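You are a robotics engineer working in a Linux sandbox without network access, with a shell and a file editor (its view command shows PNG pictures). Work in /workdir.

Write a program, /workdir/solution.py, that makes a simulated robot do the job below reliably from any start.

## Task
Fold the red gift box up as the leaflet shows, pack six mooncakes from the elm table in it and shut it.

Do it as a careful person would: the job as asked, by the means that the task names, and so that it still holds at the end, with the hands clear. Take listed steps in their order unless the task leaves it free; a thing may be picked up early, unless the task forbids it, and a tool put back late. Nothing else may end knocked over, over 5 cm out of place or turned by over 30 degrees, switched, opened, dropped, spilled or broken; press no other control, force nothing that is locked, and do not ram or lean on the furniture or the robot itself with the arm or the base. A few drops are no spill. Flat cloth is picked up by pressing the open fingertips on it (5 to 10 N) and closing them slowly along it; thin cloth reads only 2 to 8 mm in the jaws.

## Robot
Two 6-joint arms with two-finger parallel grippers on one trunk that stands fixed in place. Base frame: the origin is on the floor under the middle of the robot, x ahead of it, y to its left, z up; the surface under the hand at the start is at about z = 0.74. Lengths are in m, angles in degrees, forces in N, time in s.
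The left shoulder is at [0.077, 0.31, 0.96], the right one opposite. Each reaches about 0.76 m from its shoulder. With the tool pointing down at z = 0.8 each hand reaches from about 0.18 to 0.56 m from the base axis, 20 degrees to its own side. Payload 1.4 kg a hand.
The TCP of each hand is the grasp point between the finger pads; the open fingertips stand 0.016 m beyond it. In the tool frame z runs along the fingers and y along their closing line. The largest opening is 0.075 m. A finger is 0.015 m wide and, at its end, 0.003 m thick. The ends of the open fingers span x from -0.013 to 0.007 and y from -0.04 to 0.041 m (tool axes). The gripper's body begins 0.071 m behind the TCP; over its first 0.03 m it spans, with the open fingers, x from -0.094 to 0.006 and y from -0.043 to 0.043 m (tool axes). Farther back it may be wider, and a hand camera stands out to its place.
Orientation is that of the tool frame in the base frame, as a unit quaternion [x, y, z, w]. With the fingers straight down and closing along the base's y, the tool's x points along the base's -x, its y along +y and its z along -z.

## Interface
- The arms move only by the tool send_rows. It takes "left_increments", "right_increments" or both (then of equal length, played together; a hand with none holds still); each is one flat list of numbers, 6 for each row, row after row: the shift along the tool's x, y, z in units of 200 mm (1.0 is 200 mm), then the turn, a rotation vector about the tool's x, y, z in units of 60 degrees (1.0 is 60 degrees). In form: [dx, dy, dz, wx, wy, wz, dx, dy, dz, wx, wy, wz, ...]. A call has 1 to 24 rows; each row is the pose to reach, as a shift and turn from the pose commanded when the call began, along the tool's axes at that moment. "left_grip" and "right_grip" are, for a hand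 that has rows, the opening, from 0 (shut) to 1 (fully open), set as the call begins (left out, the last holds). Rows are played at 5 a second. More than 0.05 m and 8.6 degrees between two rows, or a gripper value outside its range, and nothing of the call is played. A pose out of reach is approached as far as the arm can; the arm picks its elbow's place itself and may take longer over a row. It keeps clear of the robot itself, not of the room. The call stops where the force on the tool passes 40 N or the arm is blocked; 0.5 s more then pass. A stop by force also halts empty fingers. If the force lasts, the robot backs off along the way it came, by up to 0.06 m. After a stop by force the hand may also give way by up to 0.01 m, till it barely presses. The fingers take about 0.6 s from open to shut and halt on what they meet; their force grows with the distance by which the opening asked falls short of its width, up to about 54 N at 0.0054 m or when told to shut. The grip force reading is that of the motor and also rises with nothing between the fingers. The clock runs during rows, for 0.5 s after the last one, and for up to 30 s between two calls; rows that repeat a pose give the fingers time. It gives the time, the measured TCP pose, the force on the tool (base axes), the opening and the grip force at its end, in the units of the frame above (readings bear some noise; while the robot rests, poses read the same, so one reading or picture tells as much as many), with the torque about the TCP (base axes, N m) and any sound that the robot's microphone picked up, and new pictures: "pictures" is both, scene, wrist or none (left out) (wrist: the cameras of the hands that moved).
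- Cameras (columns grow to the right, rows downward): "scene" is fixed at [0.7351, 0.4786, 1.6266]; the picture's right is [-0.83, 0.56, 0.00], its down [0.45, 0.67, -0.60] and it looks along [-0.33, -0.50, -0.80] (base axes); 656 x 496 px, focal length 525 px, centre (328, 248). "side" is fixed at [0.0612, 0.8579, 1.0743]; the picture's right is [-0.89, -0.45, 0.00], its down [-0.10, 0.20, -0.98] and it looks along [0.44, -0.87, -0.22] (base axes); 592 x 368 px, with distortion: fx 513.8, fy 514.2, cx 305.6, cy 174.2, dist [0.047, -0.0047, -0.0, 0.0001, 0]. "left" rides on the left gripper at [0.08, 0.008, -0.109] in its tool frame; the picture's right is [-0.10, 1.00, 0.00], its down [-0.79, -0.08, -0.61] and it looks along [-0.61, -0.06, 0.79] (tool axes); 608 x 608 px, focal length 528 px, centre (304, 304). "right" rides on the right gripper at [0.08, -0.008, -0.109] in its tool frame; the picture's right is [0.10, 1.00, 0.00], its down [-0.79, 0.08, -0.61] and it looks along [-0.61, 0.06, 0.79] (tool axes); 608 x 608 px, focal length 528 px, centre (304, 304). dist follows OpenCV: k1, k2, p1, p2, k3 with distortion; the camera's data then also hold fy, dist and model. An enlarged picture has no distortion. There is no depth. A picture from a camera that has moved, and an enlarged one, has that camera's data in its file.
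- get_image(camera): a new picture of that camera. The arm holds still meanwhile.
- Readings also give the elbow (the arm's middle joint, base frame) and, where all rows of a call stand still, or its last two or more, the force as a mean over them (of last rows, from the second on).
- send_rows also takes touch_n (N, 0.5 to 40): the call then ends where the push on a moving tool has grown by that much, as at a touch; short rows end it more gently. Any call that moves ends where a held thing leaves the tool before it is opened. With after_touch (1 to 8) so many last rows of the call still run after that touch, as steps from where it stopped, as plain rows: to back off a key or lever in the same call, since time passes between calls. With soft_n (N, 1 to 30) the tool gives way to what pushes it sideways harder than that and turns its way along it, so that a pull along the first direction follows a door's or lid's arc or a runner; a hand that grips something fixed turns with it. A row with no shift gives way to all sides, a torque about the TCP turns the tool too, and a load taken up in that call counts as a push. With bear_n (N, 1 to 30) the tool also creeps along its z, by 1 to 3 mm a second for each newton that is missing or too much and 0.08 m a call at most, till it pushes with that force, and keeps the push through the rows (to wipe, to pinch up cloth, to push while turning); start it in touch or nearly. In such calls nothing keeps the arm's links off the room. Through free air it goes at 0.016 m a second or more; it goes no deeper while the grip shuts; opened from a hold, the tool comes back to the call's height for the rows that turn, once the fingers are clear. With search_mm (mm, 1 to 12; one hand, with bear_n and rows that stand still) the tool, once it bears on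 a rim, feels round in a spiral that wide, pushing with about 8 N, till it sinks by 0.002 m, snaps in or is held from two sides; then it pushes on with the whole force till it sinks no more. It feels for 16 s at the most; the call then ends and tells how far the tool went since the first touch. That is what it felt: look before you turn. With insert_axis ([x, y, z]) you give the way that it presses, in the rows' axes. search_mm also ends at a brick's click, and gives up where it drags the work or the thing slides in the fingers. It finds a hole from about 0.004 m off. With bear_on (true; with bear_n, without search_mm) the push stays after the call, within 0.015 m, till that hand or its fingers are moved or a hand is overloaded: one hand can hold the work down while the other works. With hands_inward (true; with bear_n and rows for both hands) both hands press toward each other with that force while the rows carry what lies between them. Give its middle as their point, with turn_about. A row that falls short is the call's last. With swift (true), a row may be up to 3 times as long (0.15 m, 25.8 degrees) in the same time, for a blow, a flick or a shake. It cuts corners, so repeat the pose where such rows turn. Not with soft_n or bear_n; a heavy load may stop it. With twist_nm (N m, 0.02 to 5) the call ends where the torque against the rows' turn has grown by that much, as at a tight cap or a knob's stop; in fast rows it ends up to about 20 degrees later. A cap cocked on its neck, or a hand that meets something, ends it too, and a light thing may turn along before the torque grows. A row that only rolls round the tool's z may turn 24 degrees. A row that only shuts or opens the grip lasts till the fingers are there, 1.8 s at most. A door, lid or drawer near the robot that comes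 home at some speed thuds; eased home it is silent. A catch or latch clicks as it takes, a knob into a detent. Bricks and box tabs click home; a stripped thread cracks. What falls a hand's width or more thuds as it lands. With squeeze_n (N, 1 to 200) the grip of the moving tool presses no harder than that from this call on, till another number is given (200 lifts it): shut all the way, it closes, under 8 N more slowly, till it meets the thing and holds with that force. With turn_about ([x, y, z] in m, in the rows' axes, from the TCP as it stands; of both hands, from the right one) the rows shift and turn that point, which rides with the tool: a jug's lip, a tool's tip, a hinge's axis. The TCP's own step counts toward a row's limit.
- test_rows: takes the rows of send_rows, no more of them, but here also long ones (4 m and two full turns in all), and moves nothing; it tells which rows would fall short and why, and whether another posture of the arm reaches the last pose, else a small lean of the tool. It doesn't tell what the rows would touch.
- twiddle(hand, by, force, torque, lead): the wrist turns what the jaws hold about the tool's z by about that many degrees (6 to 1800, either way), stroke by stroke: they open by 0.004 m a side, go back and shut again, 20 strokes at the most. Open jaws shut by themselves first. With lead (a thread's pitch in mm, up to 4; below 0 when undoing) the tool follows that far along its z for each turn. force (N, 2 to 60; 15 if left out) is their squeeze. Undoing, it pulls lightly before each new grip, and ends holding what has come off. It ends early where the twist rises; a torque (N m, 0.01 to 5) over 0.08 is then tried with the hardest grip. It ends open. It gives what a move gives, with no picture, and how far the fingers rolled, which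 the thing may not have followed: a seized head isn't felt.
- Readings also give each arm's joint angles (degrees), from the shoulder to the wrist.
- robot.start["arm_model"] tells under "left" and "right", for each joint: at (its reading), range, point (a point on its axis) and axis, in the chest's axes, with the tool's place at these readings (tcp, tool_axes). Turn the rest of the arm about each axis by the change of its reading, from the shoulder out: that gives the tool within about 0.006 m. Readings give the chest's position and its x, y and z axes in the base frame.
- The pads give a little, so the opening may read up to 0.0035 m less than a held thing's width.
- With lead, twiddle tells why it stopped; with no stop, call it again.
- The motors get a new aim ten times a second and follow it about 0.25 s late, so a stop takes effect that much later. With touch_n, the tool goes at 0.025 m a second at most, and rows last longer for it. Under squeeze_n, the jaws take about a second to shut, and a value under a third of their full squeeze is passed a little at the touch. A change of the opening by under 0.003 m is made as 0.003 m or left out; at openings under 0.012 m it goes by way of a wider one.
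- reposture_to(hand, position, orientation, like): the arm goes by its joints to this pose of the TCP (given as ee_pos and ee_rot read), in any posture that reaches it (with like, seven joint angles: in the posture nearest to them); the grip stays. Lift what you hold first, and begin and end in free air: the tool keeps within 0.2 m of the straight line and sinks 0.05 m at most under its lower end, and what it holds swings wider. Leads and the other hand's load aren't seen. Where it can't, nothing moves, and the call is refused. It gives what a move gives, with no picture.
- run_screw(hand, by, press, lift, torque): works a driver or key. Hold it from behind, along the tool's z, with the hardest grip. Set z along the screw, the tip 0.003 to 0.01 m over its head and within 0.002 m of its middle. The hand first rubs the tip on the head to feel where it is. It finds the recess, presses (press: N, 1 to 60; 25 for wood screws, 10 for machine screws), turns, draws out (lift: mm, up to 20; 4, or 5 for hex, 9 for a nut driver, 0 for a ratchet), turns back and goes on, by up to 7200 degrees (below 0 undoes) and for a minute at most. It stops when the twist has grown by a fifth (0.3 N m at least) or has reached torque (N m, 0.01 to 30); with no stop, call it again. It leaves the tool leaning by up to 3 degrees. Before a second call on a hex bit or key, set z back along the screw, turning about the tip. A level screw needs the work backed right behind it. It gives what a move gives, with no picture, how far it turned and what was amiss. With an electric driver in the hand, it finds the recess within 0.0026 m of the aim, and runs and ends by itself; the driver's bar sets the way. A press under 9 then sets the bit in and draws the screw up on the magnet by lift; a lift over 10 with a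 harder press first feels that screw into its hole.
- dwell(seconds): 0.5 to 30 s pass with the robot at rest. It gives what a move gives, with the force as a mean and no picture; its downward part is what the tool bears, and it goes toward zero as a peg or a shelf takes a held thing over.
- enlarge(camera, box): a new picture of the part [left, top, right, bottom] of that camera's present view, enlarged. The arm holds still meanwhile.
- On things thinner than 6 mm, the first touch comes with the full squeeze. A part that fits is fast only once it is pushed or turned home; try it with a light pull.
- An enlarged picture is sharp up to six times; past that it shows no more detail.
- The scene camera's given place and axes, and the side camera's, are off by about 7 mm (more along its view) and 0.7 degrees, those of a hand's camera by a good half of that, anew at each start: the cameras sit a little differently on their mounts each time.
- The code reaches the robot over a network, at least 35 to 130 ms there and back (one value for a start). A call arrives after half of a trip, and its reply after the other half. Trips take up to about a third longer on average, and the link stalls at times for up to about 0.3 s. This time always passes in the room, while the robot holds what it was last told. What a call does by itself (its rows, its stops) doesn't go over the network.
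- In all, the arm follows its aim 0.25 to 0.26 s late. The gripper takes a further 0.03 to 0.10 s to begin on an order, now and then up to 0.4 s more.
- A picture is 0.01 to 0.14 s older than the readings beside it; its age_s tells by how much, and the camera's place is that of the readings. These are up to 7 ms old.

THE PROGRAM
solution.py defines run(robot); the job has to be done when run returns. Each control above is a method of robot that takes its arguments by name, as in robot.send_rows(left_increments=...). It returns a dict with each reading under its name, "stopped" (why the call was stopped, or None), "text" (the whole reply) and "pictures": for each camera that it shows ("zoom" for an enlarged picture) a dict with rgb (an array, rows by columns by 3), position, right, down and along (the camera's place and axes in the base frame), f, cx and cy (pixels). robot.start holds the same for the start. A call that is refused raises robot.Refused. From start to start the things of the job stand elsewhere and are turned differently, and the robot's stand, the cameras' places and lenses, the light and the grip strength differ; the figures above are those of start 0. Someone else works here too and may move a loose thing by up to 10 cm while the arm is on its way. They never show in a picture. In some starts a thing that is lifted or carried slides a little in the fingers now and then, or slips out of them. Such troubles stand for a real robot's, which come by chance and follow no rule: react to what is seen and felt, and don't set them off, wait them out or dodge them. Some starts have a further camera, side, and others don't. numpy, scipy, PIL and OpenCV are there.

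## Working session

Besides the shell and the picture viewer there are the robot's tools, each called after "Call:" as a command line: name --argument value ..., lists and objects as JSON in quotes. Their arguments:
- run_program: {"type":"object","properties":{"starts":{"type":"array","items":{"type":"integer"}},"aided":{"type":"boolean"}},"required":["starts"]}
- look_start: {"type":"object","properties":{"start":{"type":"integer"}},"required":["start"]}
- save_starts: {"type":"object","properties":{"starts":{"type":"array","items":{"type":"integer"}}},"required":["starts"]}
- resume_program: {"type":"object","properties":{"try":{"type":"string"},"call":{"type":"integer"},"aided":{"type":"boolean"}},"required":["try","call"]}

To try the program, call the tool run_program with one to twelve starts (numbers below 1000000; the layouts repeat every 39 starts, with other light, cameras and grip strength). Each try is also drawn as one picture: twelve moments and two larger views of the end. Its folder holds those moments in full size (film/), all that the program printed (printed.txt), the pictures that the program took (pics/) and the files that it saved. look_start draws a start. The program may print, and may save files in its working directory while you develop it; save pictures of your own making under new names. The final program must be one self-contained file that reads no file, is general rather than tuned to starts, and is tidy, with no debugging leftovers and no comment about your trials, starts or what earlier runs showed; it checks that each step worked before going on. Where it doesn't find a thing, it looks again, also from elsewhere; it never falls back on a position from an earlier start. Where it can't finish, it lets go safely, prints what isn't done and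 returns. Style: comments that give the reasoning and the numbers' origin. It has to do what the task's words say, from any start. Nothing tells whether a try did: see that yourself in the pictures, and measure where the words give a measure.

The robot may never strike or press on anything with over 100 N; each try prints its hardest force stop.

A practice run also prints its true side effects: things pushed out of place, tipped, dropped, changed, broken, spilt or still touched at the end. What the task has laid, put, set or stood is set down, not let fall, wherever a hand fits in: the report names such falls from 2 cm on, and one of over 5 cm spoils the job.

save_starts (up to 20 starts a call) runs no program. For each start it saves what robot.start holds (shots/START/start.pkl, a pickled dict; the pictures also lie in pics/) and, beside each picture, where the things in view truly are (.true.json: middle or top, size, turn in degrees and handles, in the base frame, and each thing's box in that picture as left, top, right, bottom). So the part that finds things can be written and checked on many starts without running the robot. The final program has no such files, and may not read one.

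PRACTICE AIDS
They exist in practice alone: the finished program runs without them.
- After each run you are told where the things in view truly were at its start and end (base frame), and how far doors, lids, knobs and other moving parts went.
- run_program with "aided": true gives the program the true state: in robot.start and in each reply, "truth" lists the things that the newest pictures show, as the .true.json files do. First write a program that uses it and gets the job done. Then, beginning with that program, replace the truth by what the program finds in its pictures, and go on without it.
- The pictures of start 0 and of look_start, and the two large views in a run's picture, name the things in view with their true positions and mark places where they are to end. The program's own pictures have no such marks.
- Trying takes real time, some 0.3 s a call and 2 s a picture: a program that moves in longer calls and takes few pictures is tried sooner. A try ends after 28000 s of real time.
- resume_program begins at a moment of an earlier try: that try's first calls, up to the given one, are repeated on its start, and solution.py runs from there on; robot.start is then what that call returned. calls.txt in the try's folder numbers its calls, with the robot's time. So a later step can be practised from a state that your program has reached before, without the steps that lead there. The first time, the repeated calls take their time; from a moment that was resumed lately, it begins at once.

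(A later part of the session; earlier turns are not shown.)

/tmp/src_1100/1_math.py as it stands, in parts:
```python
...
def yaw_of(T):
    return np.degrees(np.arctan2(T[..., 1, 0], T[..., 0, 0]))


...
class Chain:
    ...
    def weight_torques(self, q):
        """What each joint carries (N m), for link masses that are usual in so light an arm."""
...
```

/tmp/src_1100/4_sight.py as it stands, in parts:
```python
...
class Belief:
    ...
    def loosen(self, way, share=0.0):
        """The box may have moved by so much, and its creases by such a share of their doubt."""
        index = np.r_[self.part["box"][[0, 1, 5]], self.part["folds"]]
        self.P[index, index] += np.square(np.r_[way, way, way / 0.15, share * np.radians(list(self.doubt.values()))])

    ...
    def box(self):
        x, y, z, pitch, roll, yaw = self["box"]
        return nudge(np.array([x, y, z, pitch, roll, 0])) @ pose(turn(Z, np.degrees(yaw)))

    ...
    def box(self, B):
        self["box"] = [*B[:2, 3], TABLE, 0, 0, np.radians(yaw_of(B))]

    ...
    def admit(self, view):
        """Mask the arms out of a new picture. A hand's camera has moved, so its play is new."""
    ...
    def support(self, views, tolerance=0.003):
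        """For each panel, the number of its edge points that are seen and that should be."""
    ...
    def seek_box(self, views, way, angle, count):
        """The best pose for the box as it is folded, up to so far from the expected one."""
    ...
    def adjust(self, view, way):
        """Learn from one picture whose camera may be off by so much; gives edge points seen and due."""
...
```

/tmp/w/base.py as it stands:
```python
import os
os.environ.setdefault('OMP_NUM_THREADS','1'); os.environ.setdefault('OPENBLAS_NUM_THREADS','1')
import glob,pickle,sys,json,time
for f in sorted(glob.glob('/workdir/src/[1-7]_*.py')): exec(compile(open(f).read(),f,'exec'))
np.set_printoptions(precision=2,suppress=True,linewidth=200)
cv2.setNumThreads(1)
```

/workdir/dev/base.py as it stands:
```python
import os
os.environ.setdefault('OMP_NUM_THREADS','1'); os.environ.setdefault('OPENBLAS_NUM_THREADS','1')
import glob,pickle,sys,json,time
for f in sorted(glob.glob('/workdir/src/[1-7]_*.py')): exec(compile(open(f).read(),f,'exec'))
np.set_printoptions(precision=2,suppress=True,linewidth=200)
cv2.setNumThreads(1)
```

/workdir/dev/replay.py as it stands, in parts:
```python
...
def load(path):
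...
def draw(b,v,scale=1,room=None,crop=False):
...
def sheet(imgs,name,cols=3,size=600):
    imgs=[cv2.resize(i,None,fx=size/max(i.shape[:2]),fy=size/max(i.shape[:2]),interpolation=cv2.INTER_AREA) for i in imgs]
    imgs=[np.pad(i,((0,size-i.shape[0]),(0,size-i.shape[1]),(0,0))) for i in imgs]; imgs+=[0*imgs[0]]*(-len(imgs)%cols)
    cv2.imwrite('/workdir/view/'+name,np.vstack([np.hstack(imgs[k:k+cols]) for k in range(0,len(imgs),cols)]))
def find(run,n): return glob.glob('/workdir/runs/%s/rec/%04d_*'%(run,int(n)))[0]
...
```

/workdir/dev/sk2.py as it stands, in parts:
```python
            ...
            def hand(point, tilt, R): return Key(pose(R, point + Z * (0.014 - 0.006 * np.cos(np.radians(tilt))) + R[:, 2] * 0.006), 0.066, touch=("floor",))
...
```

```bash
cd /workdir; sed -n 1,420p src/4_*.py
```

```text
# ------------------------------------------------------------------------------------------------
# Pictures. Redness, log(R B / G^2), is about 0.8 on the card's faces in any light, and within 0.15
# of zero on wood, on grey things and on the card's cut edges. Warmth, log(R / B), is about 0.5 on
# wood, twice that on pastry, and about zero on the leaflet, the walls and the floor.

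RED = 0.36
APEX = np.array([4.8, 2.0, 16.0]) * MM  # a shut finger's top as its camera sees it, in the tool frame
DIRECTIONS = 12


def sample(image, pixels):
    """An image's values at any array of pixels; zero outside it."""
    where = np.moveaxis(pixels, -1, 0)[::-1]
    return ndimage.map_coordinates(image, where, order=1, output=np.float32)


class View:
    """A picture with its pinhole model. Camera poses have x to the right, y down and z along."""

    def __init__(self, picture, hands, name):
        self.rgb, self.f = picture["rgb"], picture["f"]
        self.hands = [copy.copy(hand) for hand in hands.values()]
        self.hand = next((hand for hand in self.hands if hand.side == name), None)
        # Pixel centres lie at whole numbers in the array, at halves in the camera's data.
        self.centre = np.array([picture["cx"], picture["cy"]]) - 0.5
        self.size = np.array(self.rgb.shape[1::-1])
        axes = np.column_stack([picture[key] for key in ("right", "down", "along")])
        self.given = pose(Rotation.from_matrix(axes).as_matrix(), picture["position"])
        self.mount = inverse(self.hand.read) @ self.given if self.hand else None
        r, g, b = np.log(cv2.GaussianBlur(self.rgb.astype(np.float32), (0, 0), 0.8) + 6).transpose(2, 0, 1)
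        self.red, self.warm, self.bright = r + b - 2 * g, r - b, r
        self.free = np.ones(self.red.shape, np.uint8)

    def pixels(self, local):
        return self.f * local[..., :2] / np.maximum(local[..., 2:], 1e-3) + self.centre

    def project(self, camera, points):
        return self.pixels(apply(inverse(camera), points))

    def mask(self, camera, centres, radii):
        """Rule out the part of the picture that these balls cover."""
        local = apply(inverse(camera), centres)
        for (u, v), point, radius in zip(self.pixels(local), local, radii):
            if point[2] > max(radius, 0.5 * length(point)):
                cv2.circle(self.free, (int(u), int(v)), int(self.f * radius * length(point) / point[2] ** 2), 0, -1)

    def edge_distances(self):
        """For each direction of passing from red to not red, how far away the nearest such edge is."""
        red = (self.red > RED).astype(np.uint8)
        red = cv2.morphologyEx(red, cv2.MORPH_OPEN, np.ones((2, 2), np.uint8), anchor=(0, 0))
        edge = (red > cv2.erode(red, np.ones((3, 3), np.uint8))) & (self.free > 0)
        dv, du = np.gradient(cv2.GaussianBlur(np.clip(self.red, 0, 2 * RED), (0, 0), 1.2))
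        direction = np.arctan2(-dv[edge], -du[edge]) / (2 * np.pi) * DIRECTIONS
        maps = []
        for k in range(DIRECTIONS):
            others = np.ones_like(red)
            others[edge] = abs((direction - k + DIRECTIONS / 2) % DIRECTIONS - DIRECTIONS / 2) > 1
            maps.append(cv2.distanceTransform(others, cv2.DIST_L2, 3))
        return np.array(maps)

    def trace(self, points, tangents):
        """Pixels, outward normals, foreshortening and pixels a metre of edge points in the camera's frame."""
        pixels = self.pixels(points)
        scale = self.f / np.maximum(points[..., 2], 1e-3)
        way = (self.pixels(points + MM * tangents) - pixels) / (MM * scale[..., None])
        inside = (abs(pixels - self.size / 2) < self.size / 2 - 4).all(-1) & (points[..., 2] > 0.05)
        pixels = np.where(inside[..., None], pixels, 0)
        u, v = np.moveaxis(np.rint(pixels).astype(int), -1, 0)
        return pixels, unit(way[..., ::-1] * [-1, 1]), length(way) * inside * self.free[v, u], scale

    def agreement(self, points, tangents, tolerance):
        """How well each edge point is borne out (0 to 1), and its weight."""
        pixels, normals, weight, scale = self.trace(points, tangents)
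        u, v = np.moveaxis(np.rint(pixels).astype(int), -1, 0)
        k = np.rint(np.arctan2(normals[..., 1], normals[..., 0]) / (2 * np.pi) * DIRECTIONS).astype(int)
        miss = (self.edge_distances[k % DIRECTIONS, v, u] / (tolerance * scale + 1)) ** 2
        return np.maximum(1 - miss, 0), weight


def finger_apex(brightness, guess):
    """The pixel of a dark fingertip's top near a guess; None where it isn't clear."""
    u, v = np.rint(guess).astype(int)
    left, top = u - 60, v - 70
    patch = cv2.resize(brightness[top:v + 70, left:u + 60], None, fx=4, fy=4)
    dark, bright = np.percentile(patch[-80:], 8), np.percentile(patch[:80], 25)
    if bright < 1.3 * dark + 8:
        return None
    finger = cv2.morphologyEx((patch < (dark + bright) / 2).astype(np.uint8), cv2.MORPH_OPEN, np.ones((13, 13)))
    _, labels, stats, _ = cv2.connectedComponentsWithStats(finger)
    rows, columns = np.nonzero(labels == 1 + stats[1:, cv2.CC_STAT_AREA].argmax())
    first = rows.min()
    cap = (rows >= first + 16) & (rows < first + 32)
    if first == 0 or not 24 < cap.sum() / 16 < 80:
        return None
    # The cap's area gives its top more finely than its first row does.
    height = np.count_nonzero(rows < first + 24) / (cap.sum() / 16)
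    return np.array([left + (columns[cap].mean() + 0.5) / 4 - 0.5, top + (first + 24 - height) / 4 - 0.5])


def card_edges(eye, motions, pick):
    """Where an eye sees red end, for one or more shapes of the carton (its panels' motions).

    That is the rim of a face that looks at the eye, where the cut edge shows beside it or where no
    card lies behind. Gives points on the blank, in space, their tangents, and which of them show.
    """
    eyes = apply(inverse(motions), eye)
    own, out = motions[..., RIM_PANEL[pick], :, :], RIM_OUT[pick]
    sight = unit(eyes[..., RIM_PANEL[pick], :] - RIM_AT[pick])
    face = np.sign(sight[..., 2:])
    flat = RIM_AT[pick] + face * CARD / 2 * Z
    points, tangents = apply(own, flat), rotate(own, face * cross(Z, out))
    past = points + 1.5 * MM * unit(cross(tangents, eye - points))
    rays = (spread(inverse(motions), past[..., None, :, :]) - eyes[..., None, :]).astype(np.float32)
    slopes = rays / (rays[..., 2:] + np.float32(1e-9))
    share = (CARD / 2 - eyes[..., None, 2]).astype(np.float32) / (rays[..., 2] + np.float32(1e-9))
    middles = eyes[..., None, :].astype(np.float32) + share[..., None] * rays
    hit = (beside(middles, np.clip(slopes, -4, 4) * np.float32(CARD / 2)) < 0.5 * MM) & (share > 0)
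    hit &= np.arange(len(NAMES))[:, None] != RIM_PANEL[pick]
    striped = RIM_CUT[pick] & ((sight * out).sum(-1) > 0.45)
    hidden = (hit & (share < 1)).any(-2) | (abs(sight[..., 2]) < 0.1)
    return flat, points, tangents, ~hidden & (striped | ~hit.any(-2))


def hunt(score, guess, middle, span, count):
    """The best point of a range, by evenly spread tries that close in on the best finds."""
    pattern = 2 * (np.outer(np.arange(count), [0.6180340, 0.4142136, 0.7320508][:len(guess)]) % 1) - 1
    best = np.array([middle], float)
    for share, tolerance, tries in ((1, 0.012, count), (0.2, 0.006, count // 2), (0.06, 0.003, count // 3)):
        points = np.vstack([guess, best, np.resize(best, (tries, len(guess))) + share * pattern[:tries] * span])
        best = points[np.argsort(-score(points, tolerance))[:6]]
    return best[0]


class Belief:
    """One Gaussian over the arms' errors, the cameras' mounts, the box's pose and its creases (in radians)."""

    # Creases that are sought together, and the angles that they can have.
    GROUPS = ([{("side", s): (-5, 110)} for s in (NEAR, FAR)]
              + [{(ear, s): (-35, 115)} for ear in ("front ear", "back ear") for s in (NEAR, FAR)]
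              + [{"front": (-5, 95), "rim": (-5, 100), "inner": (-10, 115)}, {"back": (-5, 95), "lid": (-15, 100)}]
              + [{("wing", s): (-20, 115)} for s in (NEAR, FAR)] + [{"flap": (-20, 115)}])
    TOUCHED, LEFT_ALONE = 6, 2.5

    def __init__(self):
        # The task gives the cameras' errors; a joint's zero, sag and play add up to its 2 to 6 degrees.
        spreads = {"scene": [0.008, 0.008, 0.015, 0.012, 0.012, 0.012],
                   "box": [0.1, 0.1, 0.0003, 0.002, 0.002, 0.5], "folds": [0.004] * len(CREASES)}
        for side in SIDES:
            spreads[side, "zero"] = np.radians([1.0, 0.7, 0.7, 2.5, 2.5, 3.5])
            spreads[side, "sag"] = np.radians([0, 0.04, 0.05, 0.15, 0.15, 0])
            spreads[side, "play"] = np.radians([0.15, 0.2, 0.15, 0.2, 0.25, 0.25])
            spreads[side, "base"] = [0.005, 0.005, 0.002, 0.004, 0.006, 0]
            spreads[side, "mount"] = [0.004, 0.004, 0.008, 0.007, 0.007, 0.007]
        ends = np.cumsum([len(v) for v in spreads.values()])
        self.part = {key: np.arange(end - len(v), end) for (key, v), end in zip(spreads.items(), ends)}
        self.spread = np.concatenate(list(spreads.values())) + 1e-7
        self.x, self.P = np.zeros(ends[-1]), np.diag(self.spread ** 2)
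        self["box"] = [0.45, 0, TABLE, 0, 0, np.pi]
        for side in SIDES:
            self[side, "sag"] = np.radians([0, 0.04, 0.05, 0.12, 0.1, 0])
        # By how many degrees each crease may have changed since the last look; 0 if it is flat or locked.
        self.doubt = dict.fromkeys(CREASES, 0)
        self.locked = False

    def __getitem__(self, key):
        return self.x[self.part[key]]

    def __setitem__(self, key, value):
        self.x[self.part[key]] = value

    def renew(self, key, value):
        """Forget all about these unknowns but that they are near a value."""
        index = self.part[key]
        self.x[index] = value
        self.P[index, :] = self.P[:, index] = 0
        self.P[index, index] = self.spread[index] ** 2

    def loosen(self, way, share=0.0):
        """The box may have moved by so much, and its creases by such a share of their doubt."""
        index = np.r_[self.part["box"][[0, 1, 5]], self.part["folds"]]
        self.P[index, index] += np.square(np.r_[way, way, way / 0.15, share * np.radians(list(self.doubt.values()))])

    @property
    def box(self):
        x, y, z, pitch, roll, yaw = self["box"]
        return nudge(np.array([x, y, z, pitch, roll, 0])) @ pose(turn(Z, np.degrees(yaw)))

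    @box.setter
    def box(self, B):
        self["box"] = [*B[:2, 3], TABLE, 0, 0, np.radians(yaw_of(B))]

    @property
    def folds(self):
        return dict(zip(CREASES, np.degrees(self["folds"]).tolist()))

    def expect(self, folds):
        self["folds"] = np.radians(list({**self.folds, **folds}.values()))
        self.suspect(folds)

    def suspect(self, creases):
        self.doubt.update(dict.fromkeys(creases, self.TOUCHED))

    def lock(self):
        self.expect(LOCKED)
        self.locked, index = True, self.part["folds"][[CREASES.index(name) for name in LOCKED]]
        self.P[index, :] = self.P[:, index] = 0
        self.P[index, index] = self.spread[index] ** 2
        self.doubt.update(dict.fromkeys(LOCKED, 0))

    def motions(self):
        return self.box @ fold(np.degrees(self["folds"]))

    def joint_errors(self, hand, q):
        """True minus read joint angles."""
        side = hand.side
        return np.degrees(self[side, "zero"] + self[side, "play"] + self[side, "sag"] * hand.chain.weight_torques(q))

    def camera(self, view):
        """A picture's true camera pose, and as twists (v, w) how each unknown moves it."""
        twists = np.zeros((len(self.x), 6))
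        if view.hand:
            side, chain, q = view.hand.side, view.hand.chain, view.hand.q
            key = side, "mount"
            T, p, a = chain.forward(q + self.joint_errors(view.hand, q))
            T = nudge(self[side, "base"]) @ T @ view.mount @ nudge(self[key])
            twists[self.part[side, "base"]] = np.eye(6)
            for name, gain in (("zero", 1), ("play", 1), ("sag", chain.weight_torques(q)[:, None])):
                twists[self.part[side, name]] = gain * np.hstack([cross(p, a), a])
        else:
            key, T = "scene", view.given @ nudge(self["scene"])
        axes = T[:3, :3].T
        twists[self.part[key]] = np.block([[axes, 0 * axes], [cross(T[:3, 3], axes), axes]])
        return T, twists

    def admit(self, view):
        """Mask the arms out of a new picture. A hand's camera has moved, so its play is new."""
        if view.hand:
            self.renew((view.hand.side, "play"), 0)
        camera = self.camera(view)[0]
        for hand in view.hands:
            centres = body_centres(hand.chain, hand.q + self.joint_errors(hand, hand.q), hand.width)
            centres = apply(nudge(self[hand.side, "base"]), centres)
            if hand is view.hand:
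                count = 2 * len(FINGER)
                view.mask(camera, centres[:count], RADII[:count] + 4 * MM)
                view.free[int(view.project(view.mount, [0.012, 0, -0.045])[1]):] = 0  # the palm
            else:
                view.mask(camera, centres, RADII + 14 * MM)
        return view

    def solve(self, measure, prior, rounds):
        """Gauss-Newton from the present mean; measure() gives weighted residuals and slopes."""
        scale = np.outer(self.spread, self.spread)
        information = np.linalg.inv(self.P / scale)
        for _ in range(rounds):
            r, J = measure()
            J = J * self.spread
            H = information + J.T @ J
            self.x = self.x - self.spread * np.linalg.solve(H, J.T @ r + information @ ((self.x - prior) / self.spread))
        return np.linalg.inv(H) * scale

    def see_fingertips(self, views):
        """Tie a hand's camera to its open fingers, which stand out in the mean of several pictures."""
        view, brightness = views[0], np.mean([np.exp(view.bright) for view in views], 0)
        key = view.hand.side, "mount"
        tips = np.array([APEX * [1, s, 1] + s * view.hand.width / 2 * Y for s in (1, -1)])
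        found = [finger_apex(brightness, p) for p in view.project(view.mount, tips)]
        if found[0] is None or found[1] is None:
            return False

        def residuals(six):
            return (view.project(view.mount @ nudge(six), tips) - found).ravel() / 0.6

        def measure():
            r, J = residuals(self[key]), np.zeros((4, len(self.x)))
            J[:, self.part[key]] = np.transpose([residuals(self[key] + 1e-6 * e) - r for e in np.eye(6)]) / 1e-6
            return r, J

        prior = self.x.copy()
        P = self.solve(measure, prior, 3)
        fits = abs(residuals(self[key])).max() < 2.5
        self.x, self.P = (self.x, P) if fits else (prior, self.P)
        return fits

    def slopes(self, view, flat, panels, normals):
        """Pixels of points of the blank, and how each unknown moves them along image normals."""
        camera, twists = self.camera(view)
        motions = self.motions()
        points = apply(motions[panels], flat)
        local = apply(inverse(camera), points)
        pull = np.hstack([normals, -(normals * local[:, :2]).sum(1, keepdims=True) / local[:, 2:]])
        pull = (pull * view.f / local[:, 2:]) @ camera[:3, :3].T
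        wrench = np.hstack([pull, cross(points, pull)])
        J = -wrench @ twists.T
        J[:, self.part["box"]] = np.hstack([pull, cross(points - self.box[:3, 3], pull)])
        axes = rotate(motions[1:], [PANELS[name][2] for name in CREASES])
        pivots = apply(motions[1:], [PANELS[name][1] for name in CREASES])
        J[:, self.part["folds"]] = wrench @ np.hstack([cross(pivots, axes), axes]).T * CARRIES[:, panels].T
        return view.pixels(local), J

    def refine(self, views, reaches=(0.005, 0.003, 0.002), first=None):
        """Fit all unknowns to the edges nearest to the expected ones (as if the box stood at `first`)."""
        prior = self.x.copy()
        for reach in reaches:
            motions = self.motions() if first is None else first @ inverse(self.box) @ self.motions()
            first, matches = None, []
            for view in views:
                camera = self.camera(view)[0]
                flat, points, tangents, shown = card_edges(camera[:3, 3], motions, slice(None))
                pixels, normals, weight, scale = view.trace(apply(inverse(camera), points), tangents @ camera[:3, :3])
                use = np.flatnonzero(shown & (weight > 0.3))
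                steps = np.outer(reach * scale[use] + 1, np.linspace(-1, 1, 25))
                line = pixels[use, None] + steps[..., None] * normals[use, None]
                over, free = sample(view.red, line) - RED, sample(view.free, line) > 0.99
                a, b = over[:, :-1], over[:, 1:]
                offsets = steps[:, :-1] + np.diff(steps) * a / np.maximum(a - b, 1e-6)
                offsets = np.where((a > 0) & (b <= 0) & free[:, :-1] & free[:, 1:], offsets, np.inf)
                offset = offsets[np.arange(len(use)), abs(offsets).argmin(1)]
                use, offset = use[np.isfinite(offset)], offset[np.isfinite(offset)]
                matches.append((view, flat[use], RIM_PANEL[use], normals[use],
                                pixels[use] + offset[:, None] * normals[use], scale[use]))

            def measure():
                rows = []
                for view, flat, panels, normals, found, scale in matches:
                    pixels, J = self.slopes(view, flat, panels, normals)
                    r = ((pixels - found) * normals).sum(1)
                    # Neighbouring points err alike, so each counts for little; far-off ones for less.
                    noise = (1 + 0.4 * reach * scale) * np.sqrt(1 + (r / (0.3 + 0.3 * reach * scale)) ** 2)
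                    rows.append(np.column_stack([r, J]) / noise[:, None])
                rows = np.vstack(rows)
                return rows[:, 0], rows[:, 1:]

            P = self.solve(measure, prior, 3)
        self.P = P

    def support(self, views, tolerance=0.003):
        """For each panel, the number of its edge points that are seen and that should be."""
        seen, due = np.zeros((2, len(NAMES)))
        for view in views:
            camera = self.camera(view)[0]
            _, points, tangents, shown = card_edges(camera[:3, 3], self.motions(), slice(None))
            value, weight = view.agreement(apply(inverse(camera), points), tangents @ camera[:3, :3], tolerance)
            seen += np.bincount(RIM_PANEL, shown * weight * value, len(NAMES))
            due += np.bincount(RIM_PANEL, shown * weight, len(NAMES))
        return seen, due

    def seek_box(self, views, way, angle, count):
        """The best pose for the box as it is folded, up to so far from the expected one."""
        sets = []
        for view in views:
            camera = self.camera(view)[0]
            _, points, tangents, shown = card_edges(camera[:3, 3], self.motions(), slice(None, None, 2))
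            sets.append((view, inverse(camera), apply(inverse(self.box), points[shown]), tangents[shown] @ self.box[:3, :3]))
        guess = np.array([*self.box[:2, 3], yaw_of(self.box)])

        def score(tries, tolerance):
            total = -0.02 * length((tries - guess) / [0.001, 0.001, 0.4]) * (way < 0.05)
            for (view, back, points, tangents), part in itertools.product(sets, range(0, len(tries), 1000)):
                T = back @ on_table(*tries[part:part + 1000].T)
                value, weight = view.agreement(spread(T, points), tangents @ T[:, :3, :3].swapaxes(1, 2),
                                               tolerance * np.clip(way / 0.06, 0.7, 1.7))
                total[part:part + 1000] += ((value - 0.25) * weight).sum(1)
            return total

        return on_table(*hunt(score, guess, guess, [way, way, angle], count))

    def discover(self, views):
        """Find the flat blank, in whichever picture shows it best and however it is turned."""
        finds = []
        for view, yaw in itertools.product(views, (180, 240, 120, 0, 60, 300)):
            self.box = on_table(0.45, 0.0, yaw)
            self.box = self.seek_box([view], 0.2, 32, 3000)
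            seen, due = (n.sum() for n in self.support([view], 0.006))
            finds.append((seen / (due + 40), self.box))
            if finds[-1][0] > 0.7:
                break
        share, self.box = max(finds, key=lambda find: find[0])
        return share

    def seek_folds(self, views, group, trust):
        """The best angles for a group of creases.

        Seen from few places, a standing panel can have the outline of a flat one. So it takes some
        edge points' evidence to leave the expected angles, the more if nothing has touched them.
        """
        which = [CREASES.index(name) for name in group]
        pick = np.flatnonzero(CARRIES[which].any(0)[RIM_PANEL])[::2 if len(which) > 1 else 1]
        angles, cameras = np.degrees(self["folds"]), [self.camera(view)[0] for view in views]
        price = trust if max(map(self.doubt.get, group)) == self.TOUCHED else 20

        def score(tries, tolerance):
            shapes = np.tile(angles, (len(tries), 1))
            shapes[:, which] = tries
            motions, total = self.box @ fold(shapes), -price * np.minimum(length(tries - angles[which]) / 30, 1)
            for view, camera in zip(views, cameras):
                _, points, tangents, shown = card_edges(camera[:3, 3], motions, pick)
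                value, weight = view.agreement(apply(inverse(camera), points), tangents @ camera[:3, :3],
                                               tolerance * (0.5 if len(which) == 1 else 1))
                total += ((value - 0.4) * weight * shown).sum(1)
            return total

        limits = np.array(list(group.values()))
        best = hunt(score, angles[which], limits.mean(1), np.ptp(limits, axis=1) / 2, (40, 300, 700)[len(which) - 1])
        self.x[self.part["folds"][which]] = np.radians(best)

    def follow(self, views, trust):
        """Find the box and its creases again; gives the share of its edges that the pictures bear out."""
        best = None
        expected = self.x.copy(), self.P.copy()
        for way, angle, count in ((0.02, 8, 600), (0.13, 40, 8000)):
            self.x, self.P = (a.copy() for a in expected)
            self.box = self.seek_box(views, way, angle, count)
            for _ in range(2):
                for group in self.GROUPS:
                    seen, due = (n[[NAMES.index(name) for name in group]] for n in self.support(views))
                    if any(map(self.doubt.get, group)) and (np.any(seen < 0.75 * due - 1) or due.sum() < 8):
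```

```bash
cd /workdir; sed -n 420,615p src/4_*.py; cat /tmp/z1.py; cat dev/replay.py
```

```text
                    if any(map(self.doubt.get, group)) and (np.any(seen < 0.75 * due - 1) or due.sum() < 8):
                        self.seek_folds(views, group, trust)
                before = self.x.copy()
                self.P = expected[1].copy()
                self.loosen(0.02, 1)
                self.refine(views)
                if abs(self.x - before)[self.part["box"][:2]].max() < 0.002:
                    break
            seen, due = self.support(views)
            share = seen.sum() / (due.sum() + 10)
            if best is None or share > best[0]:
                best = share, self.x, self.P
            if share > 0.55:
                break
        share, self.x, self.P = best
        self.doubt = {name: min(doubt, self.LEFT_ALONE) for name, doubt in self.doubt.items()}
        return share

    def adjust(self, view, way):
        """Learn from one picture whose camera may be off by so much; gives edge points seen and due."""
        before = self.x.copy(), self.P.copy()
        self.refine([view], (0.008, 0.004, 0.003, 0.002), self.seek_box([view], way, way * 200, int(way * 50000)))
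        seen, due = (n.sum() for n in self.support([view]))
        if seen < 0.5 * due:
            self.x, self.P = before
        return seen, due


# ------------------------------------------------------------------------------------------------
# The table from above: pictures are laid onto a level grid of cells.

CELL = 2 * MM
COOLEST = -0.33  # of wood, against its usual warmth; grey things are at about -0.55
CELLS = np.stack(np.meshgrid(np.arange(0.1, 0.8, CELL), np.arange(-0.64, 0.52, CELL), indexing="ij"), -1)


def from_above(belief, view, height):
    """For each cell at a height: whether the picture shows it, its warmth over the wood's, and its redness."""
    pixels = view.project(belief.camera(view)[0], np.dstack([CELLS, np.full(CELLS.shape[:2], height)]))
    pixels = np.clip(pixels, -9, 9999).astype(np.float32)
    free, warm, red = (cv2.remap(image, pixels, None, cv2.INTER_LINEAR) for image in (view.free, view.warm, view.red))
    wood = view.warm[(view.red < 0.05) & (view.warm > 0.25) & (view.free > 0)]
    return free > 0, warm - (np.median(wood) if len(wood) > 500 else 0.55), red


def disc_mean(image, radius):
    reach = np.arange(-int(radius / CELL), int(radius / CELL) + 1) * CELL
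    disc = (np.hypot(*np.meshgrid(reach, reach)) <= radius).astype(np.float32)
    return cv2.filter2D(image.astype(np.float32), -1, disc / disc.sum())


def over_wood(free, warm, red):
    """Warmth over that of the wood close by: the window's light makes parts of the table cooler."""
    wood = free & (red < RED / 2) & (warm > COOLEST)
    for _ in range(3):
        total, count = (cv2.GaussianBlur(np.float32(values * wood), (0, 0), 25 * MM / CELL) for values in (warm, 1))
        level = total / (count + 0.02)
        wood &= warm < level + 0.12
    return warm - level


def find_cakes(belief, view):
    """Cakes, and the cells where there is bare wood or card.

    A cake is warmer than the wood, and its warmth varies with its pattern. Seen aslant it is an
    oblong, but only the cells of its round base look like pastry both low down and high up. In the
    tray's shade warmth tells little, but there all that isn't red is cake.
    """
    (free, warm, red), (free_low, warm_low, red_low) = (from_above(belief, view, TABLE + h * CAKE_HEIGHT) for h in (0.85, 0.2))
    warm, warm_low, free = over_wood(free, warm, red), over_wood(free_low, warm_low, red_low), free & free_low
    tray = in_tray((CELLS - belief.box[:2, 3]) @ belief.box[:2, :2])
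    plain = free & (np.maximum(red, red_low) < RED)
    pastry = plain & (np.minimum(warm, warm_low) > 0.1)
    # A sheen can make a cake's top as cool as the wood, so holes are closed.
    pastry = plain & (tray | (disc_mean(disc_mean(pastry, 10 * MM) > 0.01, 10 * MM) > 0.99))
    inner, outer = disc_mean(pastry, 20 * MM), disc_mean(pastry, 40 * MM)
    mottled = disc_mean(abs(warm - cv2.GaussianBlur(warm, (0, 0), 3)) * pastry, 20 * MM)
    likeness = cv2.GaussianBlur(inner - 0.5 * outer, (0, 0), 1)
    peaks = ((likeness == ndimage.maximum_filter(likeness, 17)) & (inner > 0.72) & (inner - outer > 0.3)
             & (mottled > 0.045) & (disc_mean(free, 28 * MM) > 0.95))
    cakes, points = [], CELLS[pastry]
    for cake in CELLS[peaks]:
        for _ in range(3):
            cake = points[length(points - cake) < 28 * MM].mean(0)
        if all(length(cake - other) > 35 * MM for other in cakes):
            cakes.append(cake)
    bare = disc_mean(free & (~tray & (abs(warm) < 0.17) & (red < RED / 2) | (red > RED)), 16 * MM) > 0.85
    return [np.append(cake, TABLE + CAKE_HEIGHT) for cake in cakes], bare


def cell_of(point):
    return tuple(np.clip(np.rint((point[:2] - CELLS[0, 0]) / CELL).astype(int), 0, np.array(CELLS.shape[:2]) - 1))


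def in_tray(points):
    return (abs(points[..., 0]) < 95 * MM) & (abs(points[..., 1]) < 72 * MM)


class Room:
    """The table's near edge, its right end (a wall stands there), the leaflet, and the cakes.

    Loose cakes are kept in the base frame and packed ones in the box frame, by the middles of their tops.
    """

    NARROWEST = -0.43  # the right arm's foot needs so much room, so the wall is no nearer

    def __init__(self):
        self.edge, self.end, self.leaflet = 0.15, self.NARROWEST, np.array([[1.0, 0, TABLE]])
        self.loose, self.packed, self.vacated = [], [], []

    def all_cakes(self, box):
        return np.reshape(self.loose + [apply(box, cake) for cake in self.packed], (-1, 3))

    @contextlib.contextmanager
    def without(self, cakes):
        """For planning what follows once some cakes have been taken away."""
        kept, self.loose = self.loose, [cake for cake in self.loose if all(length(cake - it) > 0.02 for it in cakes)]
        try:
            yield
        finally:
            self.loose = kept

    def margin(self, centres):
        """For each pose of an arm, its margin from the wall with its sill and from the leaflet."""
        centres, radii = centres[:, COARSE], RADII[COARSE]
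        wall = centres[..., 1] - self.end - 0.015 * (centres[..., 2] > 0.95)
        leaflet = cdist(centres.reshape(-1, 3), self.leaflet).min(1).reshape(wall.shape) - 0.005
        return (np.minimum(wall, leaflet) - radii).min(1) / 0.02

    def survey(self, belief, views):
        """Nothing makes a cell look like the table but the table, so one picture's word is enough."""
        seen = table = np.zeros(CELLS.shape[:2], bool)
        for view in views:
            free, warm, _ = from_above(belief, view, TABLE)
            seen, table = seen | free, table | (free & (warm > -0.25))
        (x, y), (box_x, box_y) = np.moveaxis(CELLS, -1, 0), belief.box[:2, 3]

        def border(values, where, start):
            """Coming from a start on the table, the last value at which the table shows."""
            lines = np.unique(values[where & (values <= start)])[::-2]
            shown = np.array([table[line].sum() > 0.5 * seen[line].sum() > 5
                              for line in (where & (values == value) for value in lines)])
            return lines[ndimage.binary_opening(shown, np.ones(6))].min(initial=start)

        self.edge = border(x, abs(y - box_y) < 0.25, box_x)
        self.end = min(border(y, abs(x - self.edge - 0.15) < 0.12, box_y), self.NARROWEST)
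        standing = disc_mean(seen & ~table & (x > self.edge + 0.25) & (y > self.end + 0.04), 14 * MM) > 0.9
        standing = disc_mean(standing, 12 * MM) > 0.001
        # The leaflet leans back from its foot, and rises by less than 1.5 in 1.
        depth = np.cumsum(standing, 0) * CELL
        face = np.dstack([CELLS, TABLE + 1.5 * depth])[::5, ::7][(standing & (depth < 0.13))[::5, ::7]]
        self.leaflet = face if len(face) else self.leaflet

    @property
    def missing(self):
        return len(self.loose) + len(self.packed) < len(SPOTS)

    def free_spots(self):
        return [spot for spot in SPOTS if all(length(spot - cake) > 0.02 for cake in self.packed)]

    def notice(self, belief, view):
        """Cakes in a picture replace those known near them, unless seen at a low angle.

        A known cake is gone where its place is in plain sight and bare. What seems to lie behind
        a panel is the print on it.
        """
        (found, bare), eye, box = find_cakes(belief, view), belief.camera(view)[0][:3, 3], belief.box

        def from_sight(cake):
            return from_panels(belief.motions(), cake + np.outer(np.arange(0, 0.25, 0.006), unit(eye - cake))).min()

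        def gone(cake):
            return bare[cell_of(cake)] and from_sight(cake) > 0.016

        def steep(cake):
            return unit(eye - cake)[2] > 0.55

        def fits(cake):
            if in_tray(apply(inverse(box), cake)):
                return steep(cake)
            return from_panels(belief.motions(), cake - np.outer([0, 0.012], Z)).min() > 0.7 * CAKE_RADIUS

        found = [cake for cake in found if cake[0] > self.edge + 0.015 and self.end < cake[1] < 0.42
                 and from_sight(cake) > 0.002 and fits(cake)]
        self.packed = [cake for cake in self.packed if not gone(apply(box, cake))]
        known, self.loose = [cake for cake in self.loose if not gone(cake)], []
        for cake in list(filter(steep, found)) + known + found:
            if length(self.all_cakes(box) - cake).min(initial=1) > 44 * MM:
                spots = [spot for spot in self.free_spots() if length(apply(box, spot) - cake) < 12 * MM]
                if spots and belief.locked:
                    self.packed += spots
                else:
                    self.loose.append(cake)
        if not self.free_spots():
            self.loose = []
import sys; _a=sys.argv; sys.argv=['x']
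exec(open('/workdir/dev/replay.py').read().replace("if __name__=='__main__':","if False:"))
np.set_printoptions(precision=1)
for f in sorted(glob.glob('/workdir/runs/%s/rec/*'%_a[1]))[:int(_a[2])]:
    d=pickle.load(open(f,'rb')); b=Belief(); b.x,b.P=d['after']; sd=np.sqrt(np.diag(b.P)); s=_a[3]
    print(os.path.basename(f)[:11],np.degrees(b[s,'zero']),'sd',np.degrees(sd[b.part[s,'zero']]),'base',b[s,'base']*1000,'mount',b[s,'mount']*1000)
exec(open('/workdir/dev/base.py').read())
def sn(n): return n if isinstance(n,str) else ''.join(w[0] for w in n[0].split())+'NF'[n[1]<0]
AB={n:(n[:2] if isinstance(n,str) else sn(n)) for n in CREASES}
def fs(f): return ' '.join('%s%.0f'%(AB[n],f[n]) for n in CREASES if abs(f.get(n,0))>1.5)
def load(path):
    d=pickle.load(open(path,'rb')); start=d['start']; chest=pose(np.transpose(start["chest axes"]),start["chest position"])
    ch={s:Chain(start['arm_model'][s],chest) for s in SIDES}; views=[]
    for r in d['views']:
        hands={s:Hand(s,ch[s],start) for s in SIDES}
        for s in SIDES: vars(hands[s]).update(r['hands'][s])
        v=View(dict(r['picture'],rgb=cv2.imdecode(r['png'],1)),hands,r['name']); v.raw=r; views.append(v)
    def belief(k):
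        b=Belief(); b.x,b.P=(a.copy() for a in d[k]); return b
    room=Room(); vars(room).update(d['room'])
    return d,views,belief('before'),belief('after'),room
def draw(b,v,scale=1,room=None,crop=False):
    img=cv2.resize(v.rgb[...,::-1],None,fx=scale,fy=scale); cam=b.camera(v)[0]
    m=cv2.resize(v.free,None,fx=scale,fy=scale,interpolation=cv2.INTER_NEAREST)==0; img[m]=(img[m]*.7+np.array([60,0,0])).astype(np.uint8)
    _,pts,tg,shown=card_edges(cam[:3,3],b.motions(),slice(None))
    val,w=v.agreement(apply(inverse(cam),pts),tg@cam[:3,:3],.003)
    for p,s,a,ww in zip(v.project(cam,pts),shown,val,w):
        if s and ww>0 and abs(p).max()<2000: cv2.circle(img,tuple(((p+.5)*scale-.5).round().astype(int).tolist()),2,(0,255,0) if a>.4 else (255,255,0),-1)
    if room:
        for c in room.all_cakes(b.box):
            p=v.project(cam,c)
            if abs(p).max()<2000: cv2.drawMarker(img,tuple((p*scale).astype(int).tolist()),(255,0,255),cv2.MARKER_CROSS,14,2)
    return img
def sheet(imgs,name,cols=3,size=600):
    imgs=[cv2.resize(i,None,fx=size/max(i.shape[:2]),fy=size/max(i.shape[:2]),interpolation=cv2.INTER_AREA) for i in imgs]
    imgs=[np.pad(i,((0,size-i.shape[0]),(0,size-i.shape[1]),(0,0))) for i in imgs]; imgs+=[0*imgs[0]]*(-len(imgs)%cols)
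    cv2.imwrite('/workdir/view/'+name,np.vstack([np.hstack(imgs[k:k+cols]) for k in range(0,len(imgs),cols)]))
def find(run,n): return glob.glob('/workdir/runs/%s/rec/%04d_*'%(run,int(n)))[0]
if __name__=='__main__':
    imgs=[]
    for n in sys.argv[2:]:
        d,views,b0,b1,room=load(find(sys.argv[1],n)); print(n,d['task'],'before',fs(b0.folds),'\n after',fs(b1.folds),'\n truth',fs(views[-1].raw['truth']['now']))
        for v in views:
            x=b1.x.copy(),b1.P.copy(); b1.admit(v); b1.x,b1.P=x
            imgs.append(draw(b1,v,1,room))
    sheet(imgs,'a.png',min(3,len(imgs)))
```

```bash
cd /workdir; grep -v "^ *$" runs/100_start64/out.txt | head -50 | cut -c1-230
```

```text
  calibrate@20 t=28 v11 3.8s B(0.458,0.033,146)  | err(8,8,-0.3)   cakes 6+0
RaiseSides@20 0.90 left ((38, 22), 74, 0.03, 30, -1) (0.045, 35, 300, 0)  [real 27 cpu 5]
  look@47 t=85 v3 0.7s B(0.462,0.034,145) ba2 sN52 sF31 | err(7,9,-0.2)   cakes 6+0
sN@47 0.93 right (-0.045, 20, -1)   [real 102 cpu 6]
  look@60 t=113 v3 0.8s B(0.463,0.037,145) ba2 sN86 sF31 feN-8 beN-8 | err(8,10,-0.3)   cakes 6+0
sF@60 0.50 right (0.045, -35, 1)   [real 135 cpu 7]
   call 65 stopped in row 3 (right hand): the held thing left the tool; the commanded pose is now the measured one  
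  TROUBLE@68 the right jaws don't hold what they should in ['do:1818', 'take_side:1648', 'pinch:1239']
  look@74 t=134 v3 0.8s B(0.442,0.047,139) sN86 sF21 feN-8 beN-8 | err(7,11,-0.8)   cakes 6+0
Carry@74 1.03 left (('side', 1), 0, 0, 1)  -> (0.39,0.00,164) [real 159 cpu 9]
  look@85 t=151 v3 0.8s B(0.391,0.001,163) sN86 sF21 feN-8 beN-8 | err(12,7,-0.5)   cakes 6+0
sF@85 0.63 left (0, 35, -1)   [real 183 cpu 10]
  TROUBLE@87 the box isn't where it was in ['do:1817', 'approach:1540', 'g:2716']
  look@93 t=163 v3 2.0s B(0.391,0.001,163) sN86 sF21 feN-8 beN-8 | err(12,7,-0.5)   cakes 4+0
sF@96 0.45 left (-0.045, 0, 1)   [real 199 cpu 12]
  TROUBLE@98 the box isn't where it was in ['do:1817', 'approach:1540', 'g:2716']
  look@103 t=179 v3 2.3s B(0.389,0.000,164) sN86 sF21 feN-8 beN-8 | err(12,6,-0.3)   cakes 3+0
sF@106 0.51 left (-0.045, 20, -1)   [real 214 cpu 15]
  TROUBLE@108 the box isn't where it was in ['do:1817', 'approach:1540', 'g:2716']
  look@113 t=194 v3 2.3s B(0.389,0.000,164) sN86 sF21 feN-8 beN-8 | err(12,7,-0.4)   cakes 3+0
Carry@116 1.04 right (('side', 1), 0, 0, -1)  -> (0.39,0.03,172) [real 229 cpu 18]
  look@127 t=214 v3 1.0s B(0.392,0.027,171) sN86 sF21 feN-8 beN-8 | err(12,5,-0.9)   cakes 6+0
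sF@127 0.72 left (0, 20, -1)   [real 246 cpu 20]
  look@143 t=249 v3 1.0s B(0.402,0.022,171) ba2 sN86 sF90 feN-8 feF-20 beN-8 beF-21 | err(13,6,-0.3)   cakes 6+0
Carry@143 1.05 right (('side', 1), 0, 0, -1)  -> (0.42,0.00,180) [real 286 cpu 22]
  look@154 t=267 v3 0.8s B(0.422,0.001,180) sN86 sF90 feN-8 feF-20 beN-8 beF-21 | err(13,5,-0.2)   cakes 6+0
beN@154 0.86 right (147, 0, 1, 34) (-0.135, 0, 150, 0)  [real 305 cpu 23]
  look@170 t=302 v3 0.8s B(0.417,0.002,178) sN86 sF90 feN-8 feF-20 beN87 beF-21 | err(14,5,-0.6)   cakes 6+0
beF@170 0.65 right (147, 12, 1, 0) (-0.135, 15, 60, 180)  [real 349 cpu 25]
  look@186 t=340 v3 0.7s B(0.416,0.002,178) sN86 sF90 feN-8 feF-20 beN87 beF86 | err(15,5,-0.6)   cakes 6+0
feN@186 0.90 left (147, 12, -1, 18) (0.19, 0, 180, 0)  [real 395 cpu 26]
  look@202 t=376 v3 0.7s B(0.412,0.002,179) sN85 sF90 feN87 feF-20 beN87 beF86 | err(15,4,-0.9)   cakes 6+0
feF@202 1.03 left (147, 0, -1, 0) (0.19, 0, 210, 0)  [real 440 cpu 27]
  look@218 t=411 v3 0.7s B(0.413,0.002,179) sN85 sF90 feN87 feF86 beN87 beF86 | err(15,4,-0.9)   cakes 6+0
CreaseRim@218 0.79 left (12, -0.018, 30, -1) (0.046, 30, 270, 0)  [real 482 cpu 28]
  look@249 t=470 v3 1.6s B(0.414,-0.001,179) fr18 ri66 sN85 sF89 feN87 feF87 beN87 beF86 | err(15,5,-0.8) in+22 feN-5 ri-17 VISION FAIL cakes 6+0
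RollFront@249 0.52 left (0, -1) (0.058, 42, 270, 0)  [real 559 cpu 30]
   call 269 stopped in row 1 (left hand): the held thing left the tool; the commanded pose is now the measured one  
   call 272 stopped in row 2 (left hand): the held thing left the tool; the commanded pose is now the measured one  
   call 283   click, click
  look@292 t=537 v3 0.9s B(0.411,-0.004,179) fr89 ri81 in98 ba2 sN85 sF89 feN90 feF90 beN87 beF86 | err(17,5,-1.0)   cakes 6+0
LiftLid@292 0.61 right (14, 0.04, -30, 1) (0.02, 30, 60, 0)  [real 672 cpu 32]
  look@315 t=579 v3 1.2s B(0.411,-0.006,180) fr89 ri81 in98 ba33 li6 fl7 sN88 sF90 feN90 feF90 beN87 beF87 | err(18,4,0.1)   cakes 6+0
Carry@315 1.03 left ('front', 0, 0, -1)  -> (0.42,0.06,140) [real 747 cpu 36]
  look@326 t=598 v3 0.8s B(0.419,0.060,140) fr89 ri82 in97 ba33 li6 fl7 sN88 sF90 feN90 feF90 beN87 beF87 | err(11,14,-0.9)   cakes 6+0
wF@326 0.44 right (45, 1, 0, 0) (0, -1, 0)  [real 770 cpu 37]
  look@344 t=633 v3 0.7s B(0.422,0.063,140) fr89 ri82 in97 ba33 li6 fl7 sN88 sF90 feN90 feF90 beN87 beF87 wF86 | err(11,14,-0.8)   cakes 6+0
Carry@344 1.03 left ('front', 0, 0, -1)  -> (0.45,0.06,156) [real 837 cpu 41]
  look@355 t=651 v3 0.8s B(0.449,0.059,155) fr89 ri82 in97 ba33 li6 fl7 sN88 sF90 feN90 feF90 beN87 beF87 wF86 | err(14,11,-0.9)   cakes 6+0
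wN@355 0.24 right (45, -1, 50, 0) (0, -1, 0)  [real 861 cpu 45]
```

```bash
cd /workdir; ls runs/100_start64/rec | head -40 | tr '\n' ' '; cat > /tmp/g1.py <<'EOF'
import sys; _a=sys.argv; sys.argv=['x']
exec(open('/workdir/dev/replay.py').read().replace("if __name__=='__main__':","if False:"))
np.set_printoptions(precision=1,suppress=True,linewidth=200)
imgs=[]
for n in _a[2:]:
    d,views,b0,b1,room=load(find(_a[1],n)); v=views[-1]; s=v.hand.side
    b=copy.deepcopy(b0); b.admit(v); imgs.append(draw(b,v,1,room))
    print(n,d['task'],'q',v.hand.q,'torques',v.hand.chain.weight_torques(v.hand.q),'support0',[x.sum() for x in b.support([v])])
    for way in (0.012,0.025,0.05):
        b=copy.deepcopy(b0); b.admit(v); b.loosen(0.002,0.5)
        first=b.seek_box([v],way,way*200,int(way*50000))
        print('   way',way,'seek',(first[:2,3]-b.box[:2,3])*1000,yaw_of(first)-yaw_of(b.box),end=' ')
        i=b.part[s,'play']; b.P[i,i]=np.radians(2)**2
        print(b.adjust(v,way),'play',np.degrees(b[s,'play']),'box',(b.box[:2,3]-b0.box[:2,3])*1000)
    imgs.append(draw(b,v,1,room))
sheet(imgs[::2]+imgs[1::2],'a.png',len(imgs)//2,500)
EOF
python3 /tmp/g1.py 100_start64 87 98 108
```

```text
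0020_calibrate.pkl 0022_glance.pkl 0024_glance.pkl 0047_look.pkl 0049_glance.pkl 0060_look.pkl 0062_glance.pkl 0074_look.pkl 0076_glance.pkl 0085_look.pkl 0087_glance.pkl 0093_look.pkl 0098_glance.pkl 0103_look.pkl 0108_glance.pkl 0113_look.pkl 0118_glance.pkl 0127_look.pkl 0129_glance.pkl 0143_look.pkl 0145_glance.pkl 0154_look.pkl 0156_glance.pkl 0158_glance.pkl 0170_look.pkl 0172_glance.pkl 0174_glance.pkl 0186_look.pkl 0188_glance.pkl 0190_glance.pkl 0202_look.pkl 0204_glance.pkl 0206_glance.pkl 0218_look.pkl 0220_glance.pkl 0222_glance.pkl 0249_look.pkl 0251_glance.pkl 0253_glance.pkl 0292_look.pkl 87 ('side', -1) q [ 29.2  67.7  37.2  62.   53.3 -76. ] torques [ 0.  13.9  5.7  0.4  0.3  0. ] support0 [np.float64(2.002188531668223), np.float64(66.84672711926497)]
   way 0.012 seek [-14.6 -11.6] -2.689574937600014 (np.float64(10.10061241770262), np.float64(61.4455607185361)) play [0. 0. 0. 0. 0. 0.] box [0. 0.]
   way 0.025 seek [ 17.6 -25.5] -0.23236000000008517 (np.float64(66.09705792034246), np.float64(73.0218237528963)) play [ 0.4  0.5  2.4  0.6  0.4 -0.4] box [ 2. -1.]
   way 0.05 seek [  6.7 -62. ] -0.6267871999999102 (np.float64(66.09567570532971), np.float64(73.0204293129213)) play [ 0.4  0.5  2.4  0.6  0.4 -0.4] box [ 2. -1.]
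98 ('side', -1) q [26.7 71.2 25.7 74.5 87.4 98.9] torques [ 0.  13.9  5.6  0.3  0.  -0. ] support0 [np.float64(0.0), np.float64(34.488080353525184)]
   way 0.012 seek [14.8  7. ] -1.3613150592000238 (np.float64(7.160236203227408), np.float64(36.313018135651326)) play [0. 0. 0. 0. 0. 0.] box [0. 0.]
   way 0.025 seek [21.6 28.8] -1.7865222400001812 (np.float64(7.655200477611665), np.float64(34.873974445874794)) play [0. 0. 0. 0. 0. 0.] box [0. 0.]
   way 0.05 seek [ 58.3 -33.9] 1.5114603199994576 (np.float64(16.162243916922186), np.float64(17.269900629212867)) play [ 0.8  3.4  3.4  2.8 -0.5  0.3] box [ 0.6 -0.2]
108 ('side', -1) q [ 29.3  68.   32.3  69.   68.2 -77.2] torques [ 0.  13.9  5.7  0.4  0.2  0. ] support0 [np.float64(5.919333208195192), np.float64(44.885711279171446)]
   way 0.012 seek [ 6.  14.6] 2.1147604224000816 (np.float64(9.455714475686554), np.float64(46.162010348589675)) play [0. 0. 0. 0. 0. 0.] box [0. 0.]
   way 0.025 seek [ 6.8 16.8] 1.8760219199999426 (np.float64(9.455809111260658), np.float64(46.162433733483425)) play [0. 0. 0. 0. 0. 0.] box [0. 0.]
   way 0.05 seek [ 38.8 -46.3] 2.7522843200002285 (np.float64(17.179439658925915), np.float64(18.2809733439944)) play [1.2 2.7 2.7 1.7 0.3 0.4] box [ 0.6 -0.2]
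```

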